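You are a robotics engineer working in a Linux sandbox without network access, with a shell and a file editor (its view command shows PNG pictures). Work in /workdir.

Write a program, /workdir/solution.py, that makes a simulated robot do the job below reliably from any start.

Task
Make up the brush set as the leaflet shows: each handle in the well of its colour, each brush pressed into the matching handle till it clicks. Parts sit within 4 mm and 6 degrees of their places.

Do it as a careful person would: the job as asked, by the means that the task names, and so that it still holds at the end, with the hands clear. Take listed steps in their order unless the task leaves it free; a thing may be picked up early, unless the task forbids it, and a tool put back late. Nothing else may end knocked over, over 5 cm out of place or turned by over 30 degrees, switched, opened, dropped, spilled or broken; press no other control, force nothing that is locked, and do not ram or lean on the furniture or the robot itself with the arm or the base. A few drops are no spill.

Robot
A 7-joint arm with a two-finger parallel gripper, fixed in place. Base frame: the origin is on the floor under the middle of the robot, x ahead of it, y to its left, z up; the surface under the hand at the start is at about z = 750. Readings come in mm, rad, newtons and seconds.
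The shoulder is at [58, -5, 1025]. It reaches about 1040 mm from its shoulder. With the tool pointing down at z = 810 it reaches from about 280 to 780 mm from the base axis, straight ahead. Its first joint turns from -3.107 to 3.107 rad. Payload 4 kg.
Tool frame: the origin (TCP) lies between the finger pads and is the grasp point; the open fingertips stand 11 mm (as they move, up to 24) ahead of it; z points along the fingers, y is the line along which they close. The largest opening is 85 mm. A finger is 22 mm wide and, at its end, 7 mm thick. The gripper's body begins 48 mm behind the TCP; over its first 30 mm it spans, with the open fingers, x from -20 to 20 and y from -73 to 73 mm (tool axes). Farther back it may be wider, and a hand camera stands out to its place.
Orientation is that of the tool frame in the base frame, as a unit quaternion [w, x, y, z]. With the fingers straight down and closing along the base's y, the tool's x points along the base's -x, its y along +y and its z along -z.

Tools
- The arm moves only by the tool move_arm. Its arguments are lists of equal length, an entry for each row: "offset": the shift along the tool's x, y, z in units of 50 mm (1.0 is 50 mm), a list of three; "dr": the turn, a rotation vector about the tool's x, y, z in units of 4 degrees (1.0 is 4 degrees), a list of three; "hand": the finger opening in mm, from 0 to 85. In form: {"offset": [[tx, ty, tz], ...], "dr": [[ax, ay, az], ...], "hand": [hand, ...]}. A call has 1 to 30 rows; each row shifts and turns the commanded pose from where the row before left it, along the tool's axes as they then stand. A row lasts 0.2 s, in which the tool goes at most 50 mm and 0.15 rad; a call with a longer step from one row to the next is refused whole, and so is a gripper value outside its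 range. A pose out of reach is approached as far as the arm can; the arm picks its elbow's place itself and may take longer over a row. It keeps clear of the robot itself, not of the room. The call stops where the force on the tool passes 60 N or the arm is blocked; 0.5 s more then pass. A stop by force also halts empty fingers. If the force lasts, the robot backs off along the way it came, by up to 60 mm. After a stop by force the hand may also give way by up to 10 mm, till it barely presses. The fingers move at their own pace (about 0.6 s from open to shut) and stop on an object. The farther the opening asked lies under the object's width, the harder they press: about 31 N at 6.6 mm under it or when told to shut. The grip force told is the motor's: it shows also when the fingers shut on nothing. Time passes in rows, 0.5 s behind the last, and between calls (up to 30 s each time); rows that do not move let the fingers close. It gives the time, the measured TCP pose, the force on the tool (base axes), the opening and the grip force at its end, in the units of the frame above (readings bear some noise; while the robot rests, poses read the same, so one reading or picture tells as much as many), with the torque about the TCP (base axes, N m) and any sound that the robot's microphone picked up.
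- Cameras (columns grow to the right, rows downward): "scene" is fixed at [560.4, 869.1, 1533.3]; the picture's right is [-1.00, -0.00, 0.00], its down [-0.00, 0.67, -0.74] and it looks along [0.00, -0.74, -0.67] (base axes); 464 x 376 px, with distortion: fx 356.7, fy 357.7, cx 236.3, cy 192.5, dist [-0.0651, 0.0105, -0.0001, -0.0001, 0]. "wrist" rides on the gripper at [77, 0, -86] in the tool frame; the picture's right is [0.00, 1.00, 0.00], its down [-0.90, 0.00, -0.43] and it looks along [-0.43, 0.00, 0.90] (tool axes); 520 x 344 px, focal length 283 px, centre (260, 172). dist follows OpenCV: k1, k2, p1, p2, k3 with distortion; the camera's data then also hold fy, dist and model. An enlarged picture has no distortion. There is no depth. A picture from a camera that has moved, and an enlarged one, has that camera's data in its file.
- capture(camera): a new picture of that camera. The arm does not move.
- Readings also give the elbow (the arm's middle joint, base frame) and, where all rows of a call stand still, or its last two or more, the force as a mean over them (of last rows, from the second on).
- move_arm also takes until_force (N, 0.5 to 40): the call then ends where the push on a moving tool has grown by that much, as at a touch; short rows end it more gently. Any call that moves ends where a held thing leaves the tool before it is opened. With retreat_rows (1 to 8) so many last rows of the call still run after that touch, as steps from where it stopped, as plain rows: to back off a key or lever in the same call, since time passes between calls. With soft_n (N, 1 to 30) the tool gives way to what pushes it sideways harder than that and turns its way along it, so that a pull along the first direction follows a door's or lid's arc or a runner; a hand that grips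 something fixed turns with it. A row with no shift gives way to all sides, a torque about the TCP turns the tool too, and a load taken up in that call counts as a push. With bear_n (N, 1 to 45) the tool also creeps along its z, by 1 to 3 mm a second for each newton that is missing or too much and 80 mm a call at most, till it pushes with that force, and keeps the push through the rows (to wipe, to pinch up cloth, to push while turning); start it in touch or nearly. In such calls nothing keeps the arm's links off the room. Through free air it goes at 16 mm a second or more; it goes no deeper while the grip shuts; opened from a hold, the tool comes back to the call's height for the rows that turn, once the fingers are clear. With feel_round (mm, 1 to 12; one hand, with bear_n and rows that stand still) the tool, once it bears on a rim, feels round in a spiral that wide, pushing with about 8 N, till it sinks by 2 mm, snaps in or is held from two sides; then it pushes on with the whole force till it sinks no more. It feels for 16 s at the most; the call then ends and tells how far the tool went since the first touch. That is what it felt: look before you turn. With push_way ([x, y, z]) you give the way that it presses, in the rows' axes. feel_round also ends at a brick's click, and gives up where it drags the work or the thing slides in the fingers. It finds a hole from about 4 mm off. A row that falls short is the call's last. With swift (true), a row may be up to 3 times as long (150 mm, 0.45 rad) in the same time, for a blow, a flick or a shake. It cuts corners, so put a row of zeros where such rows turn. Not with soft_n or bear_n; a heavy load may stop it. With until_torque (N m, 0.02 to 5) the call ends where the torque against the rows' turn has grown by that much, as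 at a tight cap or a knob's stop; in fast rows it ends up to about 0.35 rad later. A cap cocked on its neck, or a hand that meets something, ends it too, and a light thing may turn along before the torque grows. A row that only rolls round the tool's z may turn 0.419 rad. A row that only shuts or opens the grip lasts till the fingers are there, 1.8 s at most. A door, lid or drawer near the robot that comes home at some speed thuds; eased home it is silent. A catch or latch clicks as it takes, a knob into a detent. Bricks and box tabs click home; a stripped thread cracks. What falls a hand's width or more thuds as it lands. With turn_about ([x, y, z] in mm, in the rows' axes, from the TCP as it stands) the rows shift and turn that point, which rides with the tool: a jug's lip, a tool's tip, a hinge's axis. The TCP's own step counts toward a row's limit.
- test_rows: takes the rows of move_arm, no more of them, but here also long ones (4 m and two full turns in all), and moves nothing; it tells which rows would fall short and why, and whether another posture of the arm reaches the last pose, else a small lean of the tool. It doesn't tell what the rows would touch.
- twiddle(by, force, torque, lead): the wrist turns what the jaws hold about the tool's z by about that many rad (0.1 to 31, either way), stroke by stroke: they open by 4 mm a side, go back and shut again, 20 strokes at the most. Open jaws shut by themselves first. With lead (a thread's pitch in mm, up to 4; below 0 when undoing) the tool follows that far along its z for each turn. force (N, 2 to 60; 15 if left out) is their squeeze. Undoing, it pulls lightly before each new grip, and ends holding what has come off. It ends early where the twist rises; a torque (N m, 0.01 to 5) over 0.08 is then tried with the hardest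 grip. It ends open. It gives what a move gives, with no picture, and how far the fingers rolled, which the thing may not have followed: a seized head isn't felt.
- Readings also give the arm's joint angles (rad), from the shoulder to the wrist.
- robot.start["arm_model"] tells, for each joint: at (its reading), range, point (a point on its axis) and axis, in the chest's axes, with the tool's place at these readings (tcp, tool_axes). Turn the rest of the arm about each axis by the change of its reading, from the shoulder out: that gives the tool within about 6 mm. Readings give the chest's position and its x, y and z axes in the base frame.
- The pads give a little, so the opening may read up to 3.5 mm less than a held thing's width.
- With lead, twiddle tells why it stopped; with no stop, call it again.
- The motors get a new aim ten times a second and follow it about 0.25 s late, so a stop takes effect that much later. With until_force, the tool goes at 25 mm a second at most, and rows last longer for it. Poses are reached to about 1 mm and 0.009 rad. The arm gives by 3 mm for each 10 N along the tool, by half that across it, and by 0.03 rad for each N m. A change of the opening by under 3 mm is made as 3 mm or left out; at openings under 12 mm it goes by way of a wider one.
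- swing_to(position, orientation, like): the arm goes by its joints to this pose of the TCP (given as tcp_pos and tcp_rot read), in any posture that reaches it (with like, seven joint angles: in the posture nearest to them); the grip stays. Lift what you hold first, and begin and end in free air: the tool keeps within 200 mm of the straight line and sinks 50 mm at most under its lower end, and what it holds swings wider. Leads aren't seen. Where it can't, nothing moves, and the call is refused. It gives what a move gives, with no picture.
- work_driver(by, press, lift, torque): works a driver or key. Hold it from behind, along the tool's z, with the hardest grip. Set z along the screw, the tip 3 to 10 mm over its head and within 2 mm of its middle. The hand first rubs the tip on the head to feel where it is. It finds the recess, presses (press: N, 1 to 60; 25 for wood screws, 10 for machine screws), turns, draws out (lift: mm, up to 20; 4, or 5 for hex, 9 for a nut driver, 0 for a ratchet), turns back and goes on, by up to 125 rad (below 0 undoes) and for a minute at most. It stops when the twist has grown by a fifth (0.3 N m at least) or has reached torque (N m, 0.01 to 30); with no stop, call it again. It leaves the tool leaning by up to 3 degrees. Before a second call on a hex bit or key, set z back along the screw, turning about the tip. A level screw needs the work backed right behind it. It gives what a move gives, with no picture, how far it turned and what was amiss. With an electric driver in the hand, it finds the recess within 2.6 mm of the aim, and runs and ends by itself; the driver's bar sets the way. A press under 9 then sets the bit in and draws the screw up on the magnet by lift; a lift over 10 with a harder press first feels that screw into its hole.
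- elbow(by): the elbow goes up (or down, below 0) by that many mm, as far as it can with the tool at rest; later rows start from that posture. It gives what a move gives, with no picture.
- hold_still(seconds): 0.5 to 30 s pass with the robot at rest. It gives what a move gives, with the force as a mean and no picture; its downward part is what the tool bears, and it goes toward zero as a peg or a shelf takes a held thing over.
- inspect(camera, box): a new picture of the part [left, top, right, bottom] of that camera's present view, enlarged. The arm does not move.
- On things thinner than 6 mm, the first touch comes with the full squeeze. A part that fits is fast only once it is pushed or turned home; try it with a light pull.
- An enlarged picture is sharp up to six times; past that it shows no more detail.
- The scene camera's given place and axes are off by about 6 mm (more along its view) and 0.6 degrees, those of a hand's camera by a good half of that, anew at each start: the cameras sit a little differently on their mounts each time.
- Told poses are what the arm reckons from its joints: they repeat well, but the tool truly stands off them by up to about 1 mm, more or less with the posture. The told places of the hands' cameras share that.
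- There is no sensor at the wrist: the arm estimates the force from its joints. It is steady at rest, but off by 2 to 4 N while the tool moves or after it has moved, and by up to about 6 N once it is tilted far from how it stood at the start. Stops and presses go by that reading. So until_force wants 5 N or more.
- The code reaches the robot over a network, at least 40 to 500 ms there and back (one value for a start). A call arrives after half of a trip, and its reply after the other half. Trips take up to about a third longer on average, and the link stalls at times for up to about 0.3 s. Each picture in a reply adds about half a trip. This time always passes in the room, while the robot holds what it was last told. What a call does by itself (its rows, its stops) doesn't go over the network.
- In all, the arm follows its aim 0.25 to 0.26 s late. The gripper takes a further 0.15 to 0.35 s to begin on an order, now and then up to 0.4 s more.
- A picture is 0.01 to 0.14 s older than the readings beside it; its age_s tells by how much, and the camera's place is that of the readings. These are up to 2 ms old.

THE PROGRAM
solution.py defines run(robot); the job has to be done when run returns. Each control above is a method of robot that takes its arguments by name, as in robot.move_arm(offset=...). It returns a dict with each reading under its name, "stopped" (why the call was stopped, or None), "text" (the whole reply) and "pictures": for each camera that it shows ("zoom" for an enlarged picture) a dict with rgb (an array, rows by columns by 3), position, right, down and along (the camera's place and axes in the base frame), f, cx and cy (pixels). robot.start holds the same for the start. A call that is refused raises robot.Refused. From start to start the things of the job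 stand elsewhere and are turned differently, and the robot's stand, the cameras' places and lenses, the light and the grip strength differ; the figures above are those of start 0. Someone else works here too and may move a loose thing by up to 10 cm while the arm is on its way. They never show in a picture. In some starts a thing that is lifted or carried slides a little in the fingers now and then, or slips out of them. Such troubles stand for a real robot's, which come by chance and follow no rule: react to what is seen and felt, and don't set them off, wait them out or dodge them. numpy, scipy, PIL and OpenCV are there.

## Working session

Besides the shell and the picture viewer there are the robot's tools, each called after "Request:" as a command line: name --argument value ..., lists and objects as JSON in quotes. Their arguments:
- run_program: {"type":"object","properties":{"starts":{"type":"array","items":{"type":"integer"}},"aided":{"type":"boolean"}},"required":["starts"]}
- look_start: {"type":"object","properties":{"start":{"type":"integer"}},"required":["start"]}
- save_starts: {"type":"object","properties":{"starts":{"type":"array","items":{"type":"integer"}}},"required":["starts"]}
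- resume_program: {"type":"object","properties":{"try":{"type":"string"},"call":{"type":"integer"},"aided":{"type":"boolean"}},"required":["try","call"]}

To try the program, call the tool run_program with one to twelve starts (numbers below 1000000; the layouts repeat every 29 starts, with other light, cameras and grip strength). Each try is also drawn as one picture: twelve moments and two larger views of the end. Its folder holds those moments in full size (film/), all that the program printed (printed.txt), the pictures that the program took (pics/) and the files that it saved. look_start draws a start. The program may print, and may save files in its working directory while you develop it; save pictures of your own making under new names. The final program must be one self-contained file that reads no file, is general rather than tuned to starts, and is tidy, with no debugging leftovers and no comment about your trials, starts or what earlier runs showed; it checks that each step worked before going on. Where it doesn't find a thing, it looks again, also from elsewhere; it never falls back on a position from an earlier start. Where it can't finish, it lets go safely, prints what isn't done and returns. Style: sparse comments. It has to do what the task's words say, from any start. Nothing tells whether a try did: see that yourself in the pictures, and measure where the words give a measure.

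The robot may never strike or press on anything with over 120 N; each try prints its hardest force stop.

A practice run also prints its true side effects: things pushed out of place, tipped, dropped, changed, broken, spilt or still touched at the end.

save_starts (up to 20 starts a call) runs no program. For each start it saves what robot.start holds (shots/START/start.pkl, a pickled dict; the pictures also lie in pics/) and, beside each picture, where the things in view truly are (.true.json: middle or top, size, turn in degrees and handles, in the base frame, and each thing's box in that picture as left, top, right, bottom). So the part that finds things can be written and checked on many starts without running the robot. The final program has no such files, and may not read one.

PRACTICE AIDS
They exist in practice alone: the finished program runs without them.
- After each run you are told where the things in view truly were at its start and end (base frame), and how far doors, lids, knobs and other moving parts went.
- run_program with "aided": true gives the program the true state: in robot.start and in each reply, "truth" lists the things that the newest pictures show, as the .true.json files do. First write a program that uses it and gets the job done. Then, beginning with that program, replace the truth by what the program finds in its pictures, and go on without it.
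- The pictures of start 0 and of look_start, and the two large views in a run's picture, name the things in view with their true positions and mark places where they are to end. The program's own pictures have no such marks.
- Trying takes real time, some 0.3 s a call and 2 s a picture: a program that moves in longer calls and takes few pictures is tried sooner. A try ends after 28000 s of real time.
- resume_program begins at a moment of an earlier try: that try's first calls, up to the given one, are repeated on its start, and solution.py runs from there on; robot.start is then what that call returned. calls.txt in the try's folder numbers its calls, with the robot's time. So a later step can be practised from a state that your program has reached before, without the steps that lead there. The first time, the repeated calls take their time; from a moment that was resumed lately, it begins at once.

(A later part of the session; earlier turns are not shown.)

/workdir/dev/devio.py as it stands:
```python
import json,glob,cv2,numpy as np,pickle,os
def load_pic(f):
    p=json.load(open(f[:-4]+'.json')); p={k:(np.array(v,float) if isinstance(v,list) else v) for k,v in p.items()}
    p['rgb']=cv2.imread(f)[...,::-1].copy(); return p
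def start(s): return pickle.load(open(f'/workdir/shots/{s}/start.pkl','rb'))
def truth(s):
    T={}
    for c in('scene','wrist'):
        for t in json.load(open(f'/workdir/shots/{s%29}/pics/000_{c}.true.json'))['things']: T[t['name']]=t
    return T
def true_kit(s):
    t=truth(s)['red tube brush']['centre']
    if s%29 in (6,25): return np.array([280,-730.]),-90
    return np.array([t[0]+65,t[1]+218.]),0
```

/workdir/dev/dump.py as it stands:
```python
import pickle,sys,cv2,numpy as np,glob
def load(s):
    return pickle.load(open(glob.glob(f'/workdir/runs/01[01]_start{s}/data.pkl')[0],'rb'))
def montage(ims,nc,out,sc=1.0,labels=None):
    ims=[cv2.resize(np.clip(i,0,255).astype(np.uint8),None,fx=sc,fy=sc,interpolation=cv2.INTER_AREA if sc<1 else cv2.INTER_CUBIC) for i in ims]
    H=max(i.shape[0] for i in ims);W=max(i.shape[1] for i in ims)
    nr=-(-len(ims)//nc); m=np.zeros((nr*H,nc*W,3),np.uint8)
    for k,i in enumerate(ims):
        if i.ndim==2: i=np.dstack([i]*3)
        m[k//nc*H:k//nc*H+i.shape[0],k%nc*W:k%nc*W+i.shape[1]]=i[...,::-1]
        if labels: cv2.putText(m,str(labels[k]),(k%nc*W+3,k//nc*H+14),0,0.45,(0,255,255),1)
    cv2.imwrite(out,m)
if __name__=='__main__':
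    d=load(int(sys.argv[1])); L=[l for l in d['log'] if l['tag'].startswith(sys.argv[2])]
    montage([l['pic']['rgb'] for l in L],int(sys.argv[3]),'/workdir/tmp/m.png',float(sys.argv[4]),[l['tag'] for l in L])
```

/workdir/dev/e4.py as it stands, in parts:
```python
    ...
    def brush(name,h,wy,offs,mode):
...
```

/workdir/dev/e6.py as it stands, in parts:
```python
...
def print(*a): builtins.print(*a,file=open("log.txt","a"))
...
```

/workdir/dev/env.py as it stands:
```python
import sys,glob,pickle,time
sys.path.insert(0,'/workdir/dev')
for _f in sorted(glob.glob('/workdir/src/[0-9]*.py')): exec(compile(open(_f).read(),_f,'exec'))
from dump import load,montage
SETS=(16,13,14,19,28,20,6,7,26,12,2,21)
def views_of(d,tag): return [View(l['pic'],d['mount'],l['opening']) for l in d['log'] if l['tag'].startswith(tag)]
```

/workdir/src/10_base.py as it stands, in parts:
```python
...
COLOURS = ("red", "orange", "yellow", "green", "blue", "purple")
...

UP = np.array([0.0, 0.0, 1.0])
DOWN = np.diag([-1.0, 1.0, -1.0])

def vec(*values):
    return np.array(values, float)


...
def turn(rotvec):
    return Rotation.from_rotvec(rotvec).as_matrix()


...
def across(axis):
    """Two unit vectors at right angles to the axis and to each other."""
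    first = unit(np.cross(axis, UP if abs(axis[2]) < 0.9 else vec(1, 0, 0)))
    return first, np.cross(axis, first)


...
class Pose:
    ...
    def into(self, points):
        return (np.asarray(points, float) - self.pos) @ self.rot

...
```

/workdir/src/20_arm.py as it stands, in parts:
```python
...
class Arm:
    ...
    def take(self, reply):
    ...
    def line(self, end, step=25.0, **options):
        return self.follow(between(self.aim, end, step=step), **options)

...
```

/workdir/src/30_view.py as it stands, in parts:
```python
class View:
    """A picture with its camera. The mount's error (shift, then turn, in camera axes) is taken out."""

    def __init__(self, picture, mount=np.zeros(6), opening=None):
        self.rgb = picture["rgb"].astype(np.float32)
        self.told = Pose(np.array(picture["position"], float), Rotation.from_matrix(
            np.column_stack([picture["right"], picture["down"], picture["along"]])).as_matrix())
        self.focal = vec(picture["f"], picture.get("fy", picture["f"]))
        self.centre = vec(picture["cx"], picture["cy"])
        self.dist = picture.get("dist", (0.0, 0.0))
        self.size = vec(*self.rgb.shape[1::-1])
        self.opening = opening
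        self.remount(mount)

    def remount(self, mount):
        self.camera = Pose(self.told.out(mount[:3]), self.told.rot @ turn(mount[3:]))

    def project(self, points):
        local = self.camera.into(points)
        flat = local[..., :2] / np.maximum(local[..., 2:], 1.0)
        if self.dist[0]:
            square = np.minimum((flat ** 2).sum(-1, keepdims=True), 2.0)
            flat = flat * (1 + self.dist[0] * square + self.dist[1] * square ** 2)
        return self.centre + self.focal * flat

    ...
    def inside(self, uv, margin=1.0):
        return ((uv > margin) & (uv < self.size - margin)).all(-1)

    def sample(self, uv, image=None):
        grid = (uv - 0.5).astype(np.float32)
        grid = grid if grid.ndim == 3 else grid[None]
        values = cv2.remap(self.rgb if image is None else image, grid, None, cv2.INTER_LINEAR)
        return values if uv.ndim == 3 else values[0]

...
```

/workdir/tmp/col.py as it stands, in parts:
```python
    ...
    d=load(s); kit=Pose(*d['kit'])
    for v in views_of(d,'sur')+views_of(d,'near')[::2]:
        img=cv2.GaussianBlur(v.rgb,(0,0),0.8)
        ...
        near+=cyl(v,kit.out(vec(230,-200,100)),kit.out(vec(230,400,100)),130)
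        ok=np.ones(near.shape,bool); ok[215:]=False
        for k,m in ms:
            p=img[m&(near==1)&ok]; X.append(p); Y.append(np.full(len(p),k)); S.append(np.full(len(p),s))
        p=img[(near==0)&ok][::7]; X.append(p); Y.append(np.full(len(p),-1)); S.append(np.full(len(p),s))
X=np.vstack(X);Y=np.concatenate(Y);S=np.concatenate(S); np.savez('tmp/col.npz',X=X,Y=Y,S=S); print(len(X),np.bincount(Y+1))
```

View /workdir/tmp/m.png

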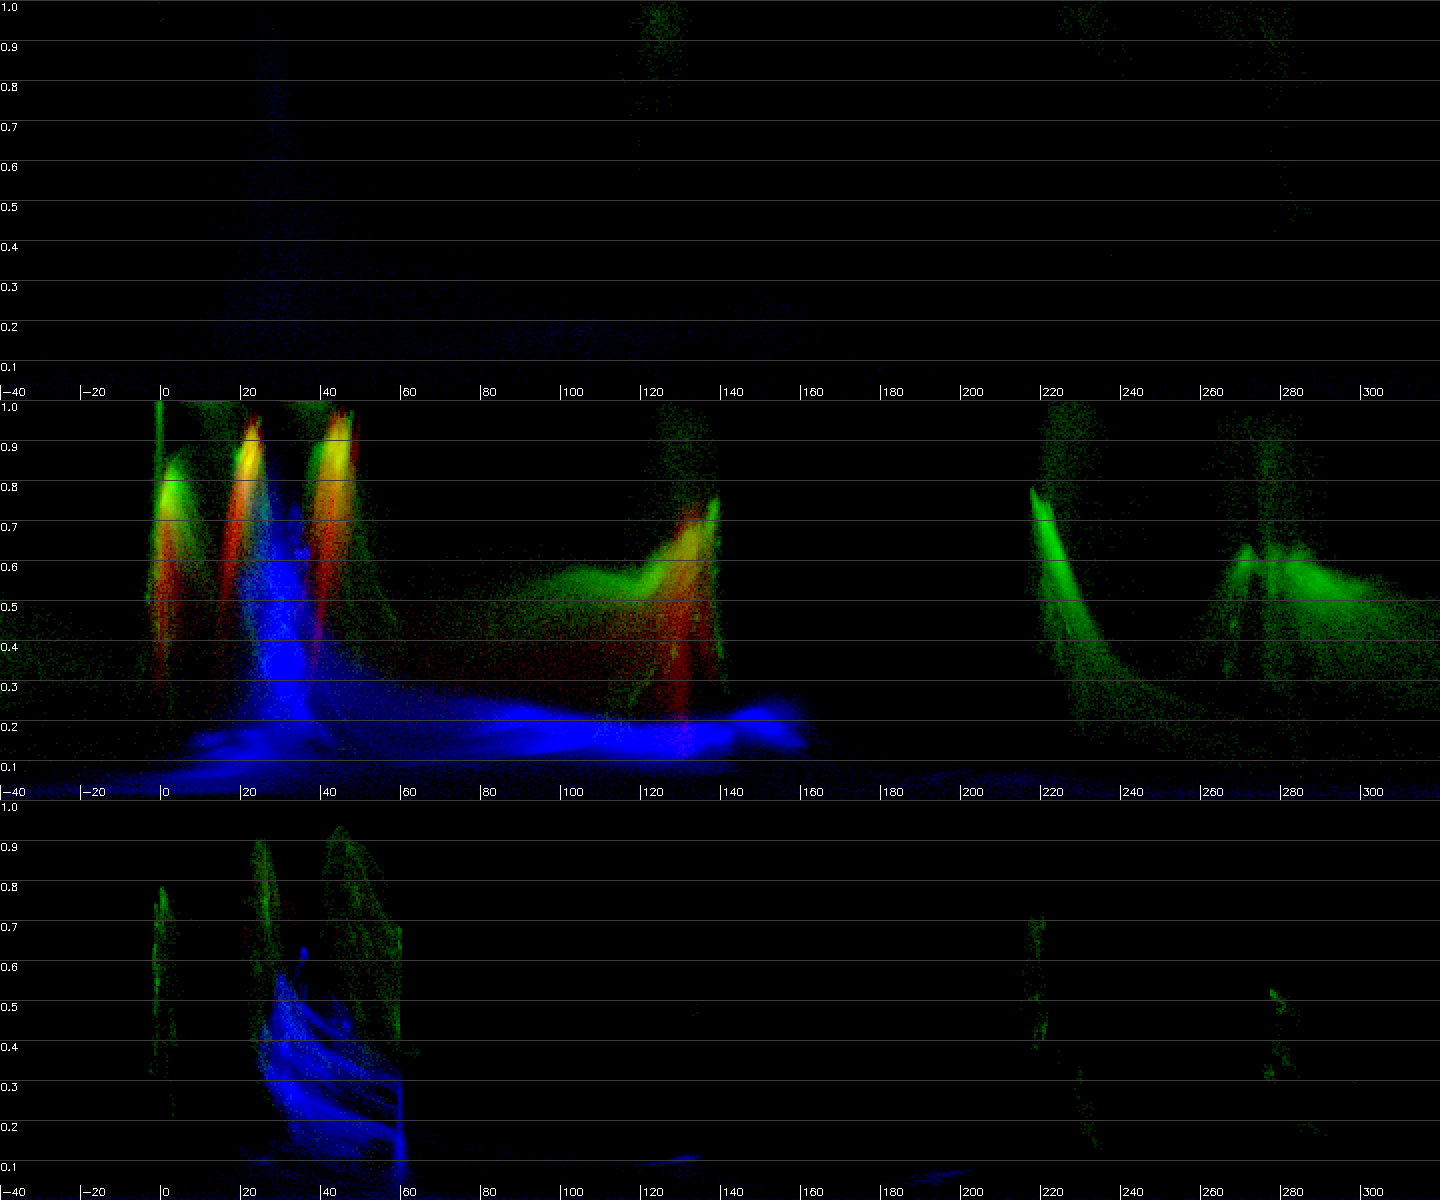

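```bash
cd /workdir && cat > tmp/wb.py <<'E'
exec(open('/workdir/dev/env.py').read())
import devio
g=np.stack(np.meshgrid(np.arange(-250,-60,6.),np.arange(-170,170,6.),[12.]),-1).reshape(-1,3)
out=[]
for s in SETS:
    d=load(s); kit=Pose(*d['kit']); P=[]
    for v in views_of(d,'cal')+views_of(d,'sur'):
        uv=v.project(kit.out(g)); ok=v.inside(uv)&(uv[:,1]<210)
        if ok.any(): P.append(v.sample(uv[ok]))
    P=np.vstack(P); n=len(P); P=P[(P.max(1)<245)&(P.max(1)>40)]
    m=np.median(P/P[:,1:2],0); print(s,m.round(3),np.median(P,0),round(len(P)/n,2))
d=np.load('tmp/col.npz');X,Y,S=d['X'],d['Y'],d['S']
hsv=cv2.cvtColor((X/255).astype(np.float32)[None],cv2.COLOR_RGB2HSV)[0]
for s in SETS:
    print(s,' '.join('%5.1f/%.2f'%tuple(np.median(hsv[(S==s)&(Y==k),:2],0)) if ((S==s)&(Y==k)).any() else '    -/   -' for k in range(10)))
E
python3 tmp/wb.py
```

```text
16 [1.175 1.    0.814] [223.90771 190.27148 154.63867] 0.53
13 [1.215   nan   nan] [184.09521 151.71875 113.8208 ] 1.0
14 [1.209 1.    0.786] [181.97656 150.54297 118.375  ] 1.0
19 [1.168 1.    0.821] [202.54785 173.      141.6875 ] 1.0
28 [1.162   nan   nan] [216.37012 185.90479 152.08838] 0.83
20 [1.235 1.    0.741] [132.5625  107.03125  79.46875] 1.0
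6 [1.111 1.    0.85 ] [180.15625 162.      137.20312] 1.0
7 [1.236 1.    0.739] [225.25    182.18945 134.74219] 0.72
26 [1.159   nan   nan] [217.73438 187.2583  152.78711] 0.76
12 [1.175 1.    0.805] [186.90625 158.83008 127.78125] 1.0
2 [1.239 1.    0.803] [197.00293 158.6875  127.29883] 0.99
21 [1.182 1.    0.766] [135.17773 114.16992  87.16016] 1.0
16   4.3/0.75  21.6/0.84  46.0/0.82 130.3/0.59 223.7/0.61 284.4/0.51   1.2/0.60  21.4/0.79  43.5/0.76 129.0/0.47
13   3.1/0.79  22.1/0.88  43.3/0.88 121.5/0.55 223.0/0.60 287.7/0.55   2.6/0.66  21.8/0.84  43.0/0.83     -/   -
14   3.0/0.79  23.3/0.84     -/   - 122.6/0.54 225.7/0.60     -/   -   1.3/0.68  21.3/0.86  43.1/0.85 128.2/0.55
19   2.5/0.74  22.3/0.83  45.7/0.82  83.2/0.47     -/   - 291.5/0.52   1.4/0.61  21.1/0.79  43.8/0.78 130.4/0.49
28   3.4/0.74     -/   -     -/   - 123.7/0.53 222.1/0.64 288.1/0.52   1.4/0.52  21.5/0.79  43.3/0.71 129.7/0.45
20     -/   -  22.9/0.88  44.6/0.87 129.0/0.60 221.8/0.69 280.4/0.58   1.6/0.71     -/   -  41.4/0.75 130.0/0.62
6   2.6/0.74     -/   -  45.0/0.86 137.7/0.68 223.4/0.65 270.8/0.58 358.0/0.57  22.6/0.78  46.3/0.72 135.5/0.49
7     -/   -  22.6/0.83  41.6/0.85 113.2/0.55 223.0/0.49 293.8/0.49   3.9/0.70  21.6/0.85  42.1/0.84 119.2/0.50
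26   2.9/0.74  23.8/0.80  44.3/0.81 123.0/0.53     -/   - 288.3/0.52   3.9/0.59  22.0/0.79  43.6/0.68 130.5/0.44
12   3.8/0.79  22.3/0.83  44.9/0.85 129.1/0.60 220.2/0.70 297.2/0.52   1.5/0.63  19.7/0.73  43.9/0.82 127.5/0.49
2   3.6/0.77  20.5/0.86  41.8/0.86 114.7/0.54 225.8/0.58 290.8/0.53   1.8/0.66  20.2/0.82  41.1/0.81 123.6/0.47
21   2.2/0.79     -/   -  46.3/0.89 122.7/0.57 222.0/0.68 284.9/0.58   2.0/0.68  22.1/0.84  44.4/0.83 130.5/0.61/workdir/tmp/wb.py:11: RuntimeWarning: divide by zero encountered in divide
  m=np.median(P/P[:,1:2],0); print(s,m.round(3),np.median(P,0),round(len(P)/n,2))
/workdir/tmp/wb.py:11: RuntimeWarning: invalid value encountered in divide
  m=np.median(P/P[:,1:2],0); print(s,m.round(3),np.median(P,0),round(len(P)/n,2))
```

```bash
cd /workdir
python3 - <<'E'
exec(open('/workdir/dev/env.py').read())
import devio
rows=[]
for s in range(29):
    k,y=devio.true_kit(s); kit=Pose(vec(*k,750),turn(UP*np.radians(y)))
    for n,t in devio.truth(s).items():
        if n.split()[0] in COLOURS: rows.append((*kit.into(t['centre']),t['tilt'],s,'tube' in n, np.hypot(t['centre'][0]-58,t['centre'][1]+5)))
R=np.array(rows)
for b in (0,1):
    r=R[R[:,5]==b]; print(b,len(r),r.min(0).round(),r.max(0).round())
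print(R[R[:,0]>-30].round().astype(int).tolist())
print(R[R[:,0]<-300].round().astype(int).tolist())
for s in (0,6,13,15,23): 
    st=devio.start(s); print(s,st['tcp_pos'],st['arm_model']['point'][1],st['chest position'])
print(devio.start(0).keys())
E
python3 - <<'E'
import sys,pickle,glob; sys.path.insert(0,'/workdir/dev')
for f in sorted(glob.glob('/workdir/runs/006_start0/fing*.pkl'))+sorted(glob.glob('/workdir/runs/007_start0/*.pkl')):
    d=pickle.load(open(f,'rb')); print(f.split('/')[-1],type(d),list(d.keys()) if isinstance(d,dict) else len(d))
E
```

```text
0 174 [-315. -115.    9.    0.    0.    0.  391.] [ 28. 366.  47.  90.  28.   0. 892.]
1 174 [-336. -439.   14.    0.    0.    1.  341.] [ 43. 103.  75. 102.  28.   1. 789.]
[[-9, 205, 47, 0, 0, 0, 745], [6, 253, 47, 0, 0, 0, 781], [13, 176, 47, 0, 1, 0, 733], [-24, 297, 47, 0, 1, 0, 752], [-6, -264, 30, 90, 1, 1, 690], [-27, 364, 35, 0, 4, 0, 815], [-11, 196, 47, 0, 4, 0, 739], [-9, -357, 18, 90, 4, 1, 699], [8, 304, 47, 0, 5, 0, 783], [5, 234, 47, 0, 5, 0, 748], [-8, 277, 47, 0, 9, 0, 756], [-4, -320, 27, 90, 9, 1, 708], [19, -200, 30, 90, 10, 1, 691], [-7, 193, 47, 0, 11, 0, 721], [43, -418, 15, 90, 12, 1, 789], [-19, 287, 47, 0, 13, 0, 820], [-20, -350, 18, 90, 13, 1, 734], [-16, 192, 47, 0, 14, 0, 712], [24, 179, 47, 0, 15, 0, 785], [5, -225, 27, 90, 15, 1, 678], [28, 259, 47, 0, 16, 0, 803], [-29, 205, 47, 0, 17, 0, 752], [14, 314, 47, 0, 18, 0, 794], [-4, 184, 47, 0, 19, 0, 720], [-3, 366, 9, 90, 20, 0, 807], [27, 224, 47, 0, 20, 0, 764], [-19, 320, 47, 0, 21, 0, 768], [5, 187, 47, 0, 21, 0, 730], [26, 224, 47, 0, 24, 0, 763], [-24, 329, 47, 0, 25, 0, 892], [21, 228, 47, 0, 26, 0, 807], [8, 266, 47, 0, 27, 0, 765], [-17, 360, 32, 45, 28, 0, 821]]
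[[-305, 326, 9, 90, 6, 0, 690], [-315, 168, 9, 90, 7, 0, 438], [-310, -165, 17, 90, 7, 1, 371], [-334, -183, 17, 90, 16, 1, 341], [-312, -156, 14, 90, 19, 1, 367], [-314, 292, 9, 90, 21, 0, 520], [-302, -295, 17, 90, 21, 1, 425], [-306, -312, 17, 90, 22, 1, 431], [-313, 206, 9, 90, 23, 0, 531], [-326, -213, 17, 90, 23, 1, 347], [-336, -306, 18, 90, 25, 1, 398], [-305, 76, 9, 90, 26, 0, 450]]
0 [447.2, 110.0, 1117.8] [57.6, -4.8, 0.0] [-0.0, -0.1, 1024.8]
6 [-23.6, -374.9, 1088.2] [54.8, 1.2, 0.0] [-0.0, 0.0, 1025.0]
13 [453.7, 75.6, 1036.9] [57.1, -4.5, 0.0] [0.1, 0.3, 1024.7]
15 [435.1, -148.4, 1071.4] [59.6, -5.4, 0.0] [0.1, 0.0, 1024.8]
23 [451.5, 211.1, 1038.3] [60.2, -5.4, 0.0] [-0.1, -0.1, 1024.7]
dict_keys(['stopped', 'text', 't', 'tcp_pos', 'tcp_rot', 'contact_force', 'torque', 'opening', 'finger_force', 'joint angles', 'elbow', 'chest position', 'chest axes', 'pictures', 'arm_model'])
fing0.pkl <class 'dict'> ['position', 'right', 'down', 'along', 'f', 'cx', 'cy', 'age_s', 'rgb']
fing12.pkl <class 'dict'> ['position', 'right', 'down', 'along', 'f', 'cx', 'cy', 'age_s', 'rgb']
fing18.pkl <class 'dict'> ['position', 'right', 'down', 'along', 'f', 'cx', 'cy', 'age_s', 'rgb']
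fing30.pkl <class 'dict'> ['position', 'right', 'down', 'along', 'f', 'cx', 'cy', 'age_s', 'rgb']
fing40.pkl <class 'dict'> ['position', 'right', 'down', 'along', 'f', 'cx', 'cy', 'age_s', 'rgb']
fing60.pkl <class 'dict'> ['position', 'right', 'down', 'along', 'f', 'cx', 'cy', 'age_s', 'rgb']
b_orange.pkl <class 'dict'> ['position', 'right', 'down', 'along', 'f', 'cx', 'cy', 'age_s', 'rgb']
b_red.pkl <class 'dict'> ['position', 'right', 'down', 'along', 'f', 'cx', 'cy', 'age_s', 'rgb']
b_yellow.pkl <class 'dict'> ['position', 'right', 'down', 'along', 'f', 'cx', 'cy', 'age_s', 'rgb']
bs_orange.pkl <class 'dict'> ['position', 'right', 'down', 'along', 'f', 'cx', 'cy', 'age_s', 'rgb']
bs_red.pkl <class 'dict'> ['position', 'right', 'down', 'along', 'f', 'cx', 'cy', 'age_s', 'rgb']
bs_yellow.pkl <class 'dict'> ['position', 'right', 'down', 'along', 'f', 'cx', 'cy', 'age_s', 'rgb']
bz_orange.pkl <class 'dict'> ['position', 'right', 'down', 'along', 'f', 'cx', 'cy', 'age_s', 'rgb']
bz_red.pkl <class 'dict'> ['position', 'right', 'down', 'along', 'f', 'cx', 'cy', 'age_s', 'rgb']
bz_yellow.pkl <class 'dict'> ['position', 'right', 'down', 'along', 'f', 'cx', 'cy', 'age_s', 'rgb']
h_orange.pkl <class 'dict'> ['position', 'right', 'down', 'along', 'f', 'cx', 'cy', 'age_s', 'rgb']
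h_red.pkl <class 'dict'> ['position', 'right', 'down', 'along', 'f', 'cx', 'cy', 'age_s', 'rgb']
h_yellow.pkl <class 'dict'> ['position', 'right', 'down', 'along', 'f', 'cx', 'cy', 'age_s', 'rgb']
hz_orange.pkl <class 'dict'> ['position', 'right', 'down', 'along', 'f', 'cx', 'cy', 'age_s', 'rgb']
hz_red.pkl <class 'dict'> ['position', 'right', 'down', 'along', 'f', 'cx', 'cy', 'age_s', 'rgb']
hz_yellow.pkl <class 'dict'> ['position', 'right', 'down', 'along', 'f', 'cx', 'cy', 'age_s', 'rgb']
```

```bash
cd /workdir && cat > src/15_shapes.py <<'E'


@dataclass
class Part:
    """A handle or a brush. The axis runs from the foot, which goes in first, to the top."""
    brush: bool
    colour: int
    foot: np.ndarray
    axis: np.ndarray

    @property
    def key(self):
        return self.brush, self.colour

    @property
    def name(self):
        return COLOURS[self.colour] + (" brush" if self.brush else " handle")

    @property
    def length(self):
        return BRUSH_LENGTH if self.brush else HANDLE_LENGTH

    @property
    def radius(self):
        return BRISTLE_R[self.colour] if self.brush else HANDLE_R

    @property
    def body(self):
        """The stretch of the axis that the fingers can take."""
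        return BRISTLES if self.brush else (0.0, HANDLE_LENGTH)

    @property
    def middle(self):
        return self.at(self.length / 2)

    @property
    def pieces(self):
        """The coloured convex pieces, as rings (place on the axis, radius); the body comes first."""
        if self.brush:
            return [[(BRISTLES[0], self.radius), (BRISTLES[1], self.radius)], COLLAR, BEAD]
        return [HANDLE_RINGS]

    def at(self, place):
        return self.foot + np.multiply.outer(place, self.axis)

    def rings(self, rings, count=24, grow=0.0):
        angles = np.arange(count) * 2 * np.pi / count
        circle = np.column_stack([np.cos(angles), np.sin(angles)]) @ across(self.axis)
        return np.vstack([self.at(place) + (radius + grow) * circle for place, radius in rings])

    def out(self, pose):
        return replace(self, foot=pose.out(self.foot), axis=pose.rot @ self.axis)

    def into(self, pose):
        return replace(self, foot=pose.into(self.foot), axis=self.axis @ pose.rot)

    def gap(self, other):
        """The larger of the distances between the two parts' like ends."""
        return max(np.linalg.norm(self.at(s) - other.at(s)) for s in (0, self.length))


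def finger_tip(opening):
    """How far the fingertips stand ahead of the TCP: the fingers shut along an arc."""
    return np.sqrt(57.5 ** 2 - (opening / 2 - 5.5) ** 2) - 33


def finger_sections(opening):
    """Cross-sections of both fingers in the tool frame: z, x from, x to, y from, y to."""
    tip, half = finger_tip(opening), opening / 2
    finger = np.array([[tip, -11, 11, half, half + 7], [tip - 7, -11, 11, half, half + 14],
                       [tip - 32, -11, 11, half, half + 16], [tip - 43, -14, 14, half, half + 32],
                       [tip - 60, -20, 20, half, half + 33], [-72, -20, 20, 0, max(66, half + 31)]])
    return [finger, finger * [1, 1, 1, -1, -1]]


HAND_SECTIONS = [np.array(sections, float) for sections in (
    [[-46, -20, 20, -38, 38], [-72, -20, 20, -66, 66], [-95, -38, 38, -45, 45], [-340, -45, 45, -45, 45]],
    [[-82, -57, 0, -25, 25], [-127, -57, 0, -25, 25]],
    [[-68, 60, 75, -16, 16], [-82, 20, 98, -16, 16], [-120, 20, 98, -16, 16]],
    [[-133, 0, 78, -50, 50], [-177, 0, 78, -50, 50]])]


def corners(sections):
    return sections[:, [[1, 3, 0], [2, 3, 0], [2, 4, 0], [1, 4, 0]]]
E
python3 - <<'E'
import re
p='/workdir/src/10_base.py'; s=open(p).read()
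s=s.replace('''
UP = np.array''','''HANDLE_LENGTH, HANDLE_R, SOCKET_R = 70.0, 9.0, 3.7
HANDLE_RINGS = [(0.0, 7.8), (1.2, 9.0), (69.0, 9.0), (70.0, 8.0)]
BRUSH_LENGTH, PLUG_LENGTH, BRISTLES = 121.0, 14.0, (55.0, 114.0)
BRISTLE_R = (6.0, 8.0, 10.0, 12.5, 15.0, 18.0)
COLLAR = [(14.0, 6.0), (22.0, 6.0), (25.0, 3.0)]
BEAD = [(114.0, 3.0), (118.0, 3.0), (120.0, 2.0), (121.0, 0.5)]

# For each colour, the least saturation at each hue; wood and cardboard lie between orange and yellow.
TINTS = (((-16, -10, 8, 11), (1, .4, .42, .6)), ((11, 14, 19, 23, 27, 30), (.6, .5, .56, .72, .8, 1)),
         ((35, 38, 42, 50, 66), (1, .74, .62, .56, .45)), ((66, 80, 160, 175), (.5, .36, .34, 1)),
         ((190, 200, 248), (1, .28, .25)), ((252, 300, 335, 344), (.25, .25, .35, 1)))
PLAIN, HIDDEN = 6, 7
BOARD_PAINT = np.array([1.18, 1.0, 0.8])

UP = np.array''',1)
open(p,'w').write(s)
p='/workdir/src/30_view.py'; s=open(p).read()
s=s.replace('''    def __init__(self, picture, mount=np.zeros(6), opening=None):
        self.rgb = picture["rgb"].astype(np.float32)
''','''    def __init__(self, picture, mount=np.zeros(6), gain=np.ones(3)):
        raw = picture["rgb"].astype(np.float32)
        self.rgb = np.where(raw > 250, raw, np.minimum(raw * gain, 255)).astype(np.float32)
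''').replace('''        self.opening = opening
        self.remount(mount)
''','''        self.remount(mount)
        hue, saturation, value = cv2.split(cv2.cvtColor(cv2.GaussianBlur(self.rgb, (0, 0), 0.6), cv2.COLOR_RGB2HSV))
        self.tint = np.full(hue.shape, PLAIN, np.uint8)
        for colour, (hues, least) in enumerate(TINTS):
            self.tint[saturation > np.interp((hue + 16) % 360 - 16, hues, least, 2, 2) + 2 / (value + 1)] = colour
''').replace('''    def sample(self''','''    def hide(self, points):
        """Marks a convex thing's pixels as telling nothing about the parts."""
        if self.camera.into(points)[..., 2].min() > 3:
            hull = cv2.convexHull(self.project(points).reshape(-1, 2).astype(np.int32))
            cv2.fillConvexPoly(self.tint, hull, HIDDEN)

    def tints(self, uv):
        col, row = np.moveaxis(np.clip(uv, 0, self.size - 1).astype(int), -1, 0)
        return np.where(self.inside(uv, 0), self.tint[row, col], HIDDEN)

    def sample(self''')
open(p,'w').write(s)
E
cat > dev/env.py <<'E'
import sys,glob,pickle,time
sys.path.insert(0,'/workdir/dev')
for _f in sorted(glob.glob('/workdir/src/[0-9]*.py')): exec(compile(open(_f).read(),_f,'exec'))
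from dump import load,montage
SETS=(16,13,14,19,28,20,6,7,26,12,2,21)
def gain_of(d):
    if 'gain' not in d:
        kit=Pose(*d['kit']); d['gain']=white_balance([View(l['pic'],d['mount']) for l in d['log'] if l['tag']=='cal'],kit)
    return d['gain']
def mkview(d,l):
    v=View(l['pic'],d['mount'],gain_of(d)); mask_fingers(v,Pose(l['tcp'],l['rot']),l['opening']); return v
def views_of(d,tag): return [mkview(d,l) for l in d['log'] if l['tag'].startswith(tag)]
PAL=np.array([[255,0,0],[255,128,0],[255,255,0],[0,255,0],[0,80,255],[200,0,255],[40,40,40],[110,110,110]])
E
cat >> src/30_view.py <<'E'
def white_balance(views, kit):
    """Gains that give the board its own colour."""
    board = kit.out(np.mgrid[-180:-60:5, -170:170:5, 12:13].reshape(3, -1).T)
    pixels = np.vstack([view.sample(view.project(board)) for view in views])
    pixels = pixels[(pixels.max(1) < 245) & (pixels.min(1) > 45)]
    return np.clip(BOARD_PAINT / np.median(pixels / pixels[:, 1:2], 0), 0.85, 1.15) if len(pixels) > 200 else np.ones(3)


def mask_fingers(view, tool, opening):
    for finger in finger_sections(opening):
        rims = tool.out(corners(finger))
        for index in range(len(rims) - 2):
            view.hide(rims[index:index + 2])


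E
cat > tmp/t1.py <<'E'
exec(open('/workdir/dev/env.py').read())
ims=[]
for s in (16,20,7,6):
    d=load(s); print(s,gain_of(d)); V=views_of(d,'sur')
    for i in (0,3): ims+= [V[i].rgb,PAL[V[i].tint]]
    V=views_of(d,'zoom orange')+views_of(d,'zoom yellow'); 
    for v in V[:3:2]: ims+= [v.rgb,PAL[v.tint]]
montage(ims,4,'tmp/m.png',0.7)
E
python3 tmp/t1.py
```

```text
16 [1.00224307 1.         0.9869468 ]
20 [0.95203721 1.         1.08459752]
7 [0.95314223 1.         1.08969027]
6 [1.05904121 1.         0.9522474 ]
```

View /workdir/tmp/m.png

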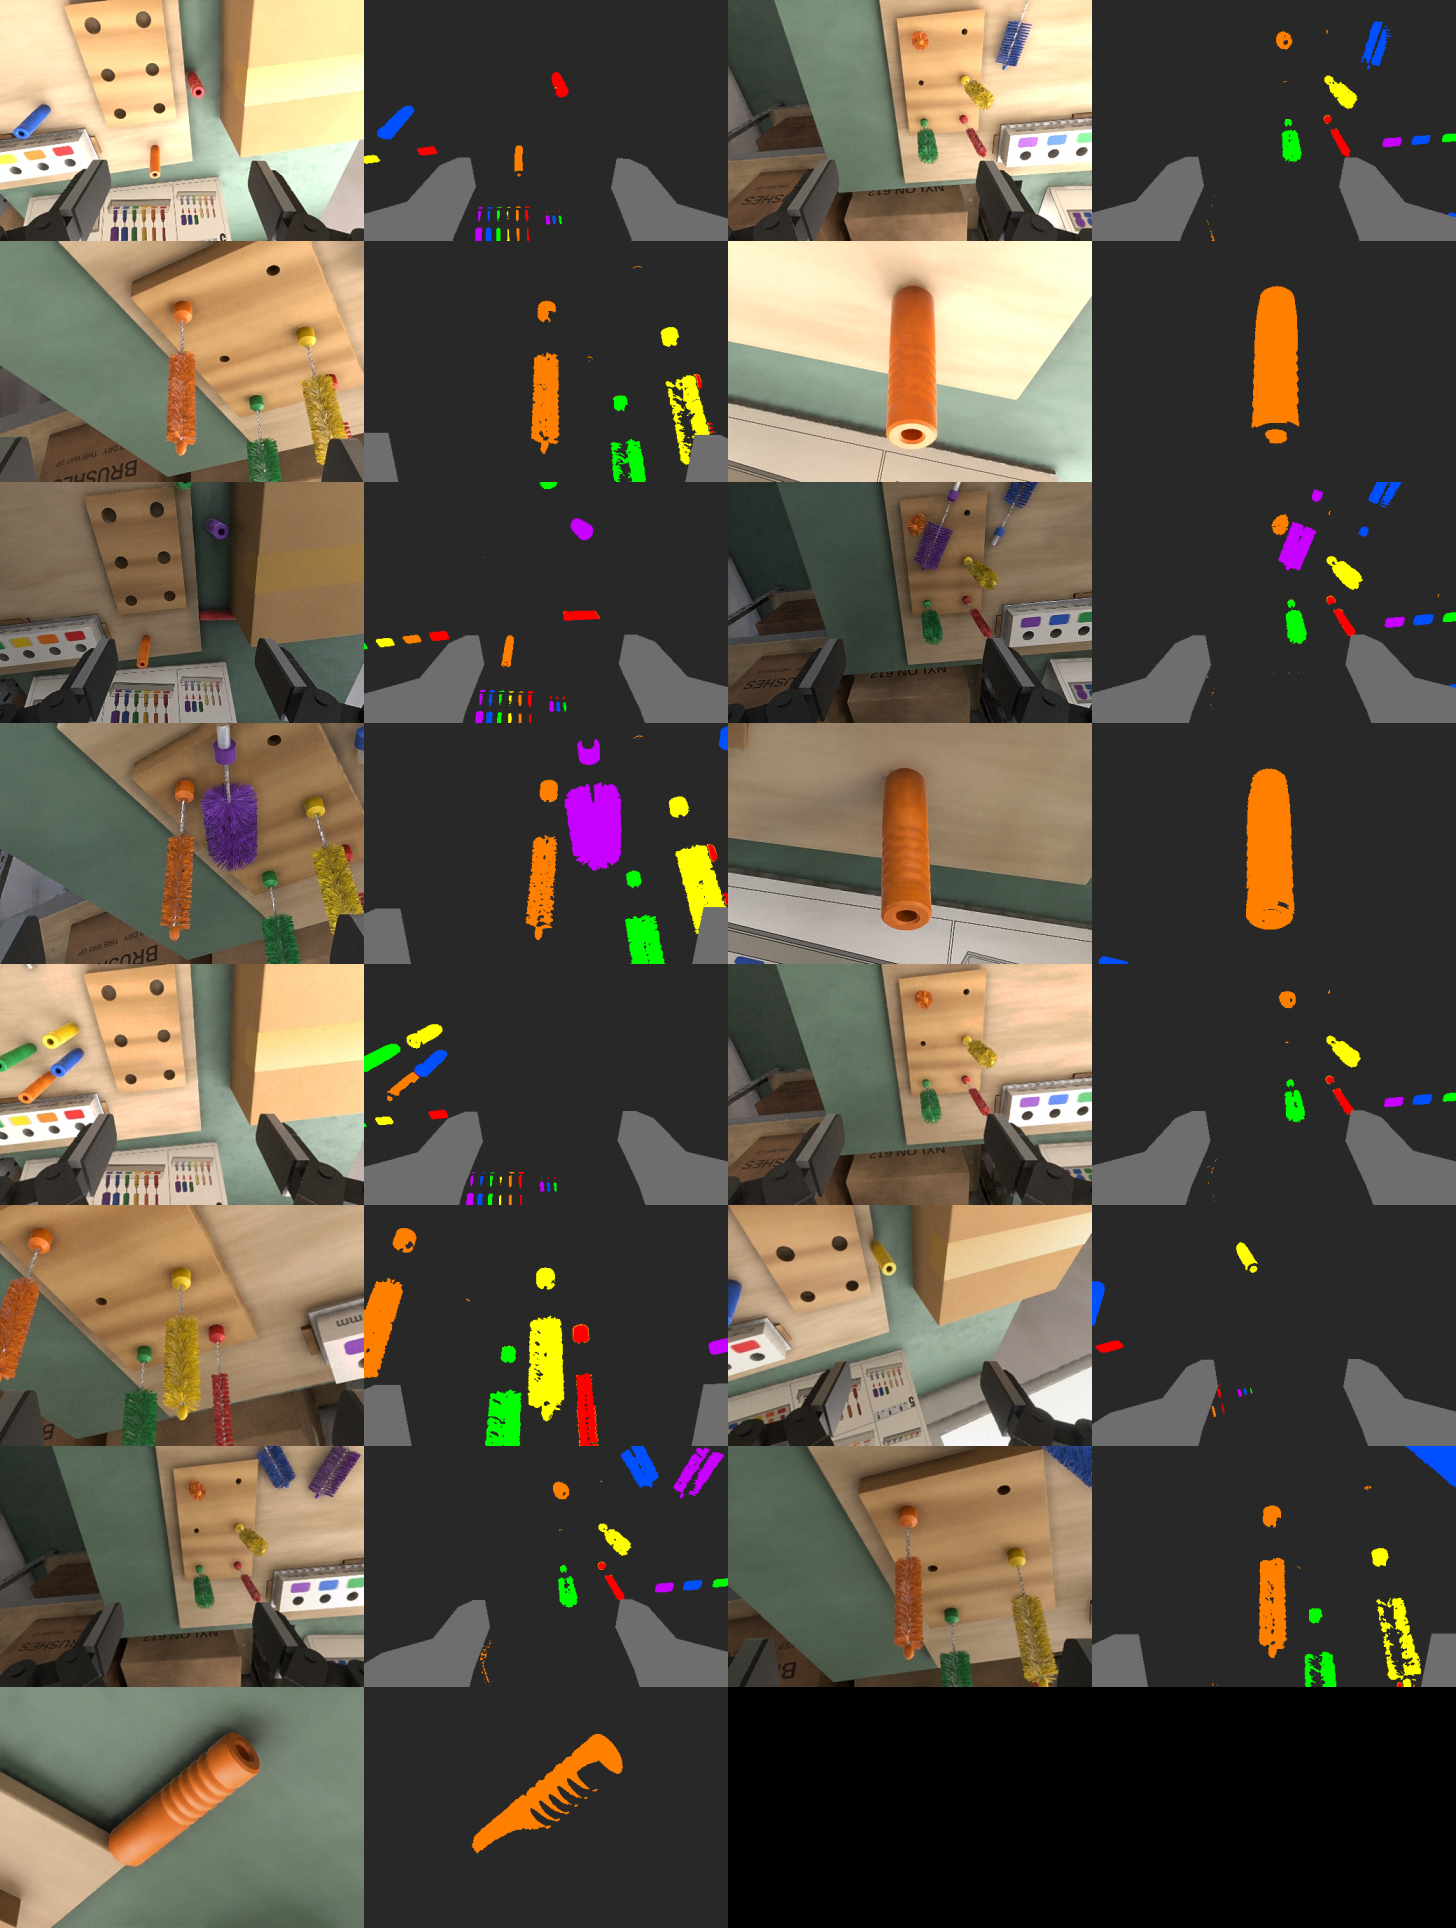

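```bash
cd /workdir && python3 - <<'E'
s=open('tmp/col.py').read()
s=s.replace("views_of(d,'sur')+views_of(d,'near')[::2]","views_of(d,'sur')+views_of(d,'near')+views_of(d,'zoom')")
s=s.replace("ok=np.ones(near.shape,bool); ok[215:]=False","""ok=v.tint!=HIDDEN
        vv,uu=np.indices(ok.shape); ray=np.dstack([(uu-v.centre[0])/v.focal[0],(vv-v.centre[1])/v.focal[0],np.ones(ok.shape)])@v.camera.rot.T
        hit=kit.into(v.camera.pos+ray*((750-v.camera.pos[2])/np.minimum(ray[...,2:],-1e-3)))
        tab=(hit[...,0]<90)&(hit[...,1]>-450)&(hit[...,0]>-520)""").replace("(near==0)&ok][::7]","(near==0)&ok&tab][::17]").replace("p=img[m&(near==1)&ok]","p=img[m&(near==1)&ok][::3]")
open('tmp/col2.py','w').write(s)
E
python3 tmp/col2.py
cat > tmp/colplot.py <<'E'
import numpy as np,cv2
d=np.load('tmp/col.npz');X,Y,S=d['X'],d['Y'],d['S']
hsv=cv2.cvtColor((X/255).astype(np.float32)[None],cv2.COLOR_RGB2HSV)[0]
H=(hsv[:,0]+10)%360; Sa=hsv[:,1]; V=hsv[:,2]
ims=[]
for sel in ((V<0.35),(V>=0.35)&(V<0.92),(V>=0.92)):
    im=np.zeros((200,160,3))
    for m,ch in ((Y==-1,0),((Y>=0)&(Y<6),1),(Y>=6,2)):
        h=np.histogram2d(1-Sa[m&sel],H[m&sel],bins=(200,160),range=((0,1),(0,80)))[0]
        im[...,ch]=np.clip(np.log1p(h)/5,0,1)*255
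    im=cv2.resize(im.astype(np.uint8),None,fx=3,fy=3,interpolation=cv2.INTER_NEAREST)
    for h in range(-10,70,5): cv2.line(im,((h+10)*6,0),((h+10)*6,600),(50,50,50)); cv2.putText(im,str(h),((h+10)*6+2,595),0,0.35,(255,255,255))
    for s in range(0,10): cv2.line(im,(0,s*60),(1440,s*60),(60,60,60)); cv2.putText(im,str(round(1-s/10,1)),(0,s*60+10),0,0.35,(255,255,255))
    ims.append(im)
cv2.imwrite('tmp/m.png',np.hstack(ims))
E
python3 tmp/colplot.py
```

```text
3184685 [2485398   76363   62695   78511   61173   84181   66180   32742   52368
   95841   89233]
```

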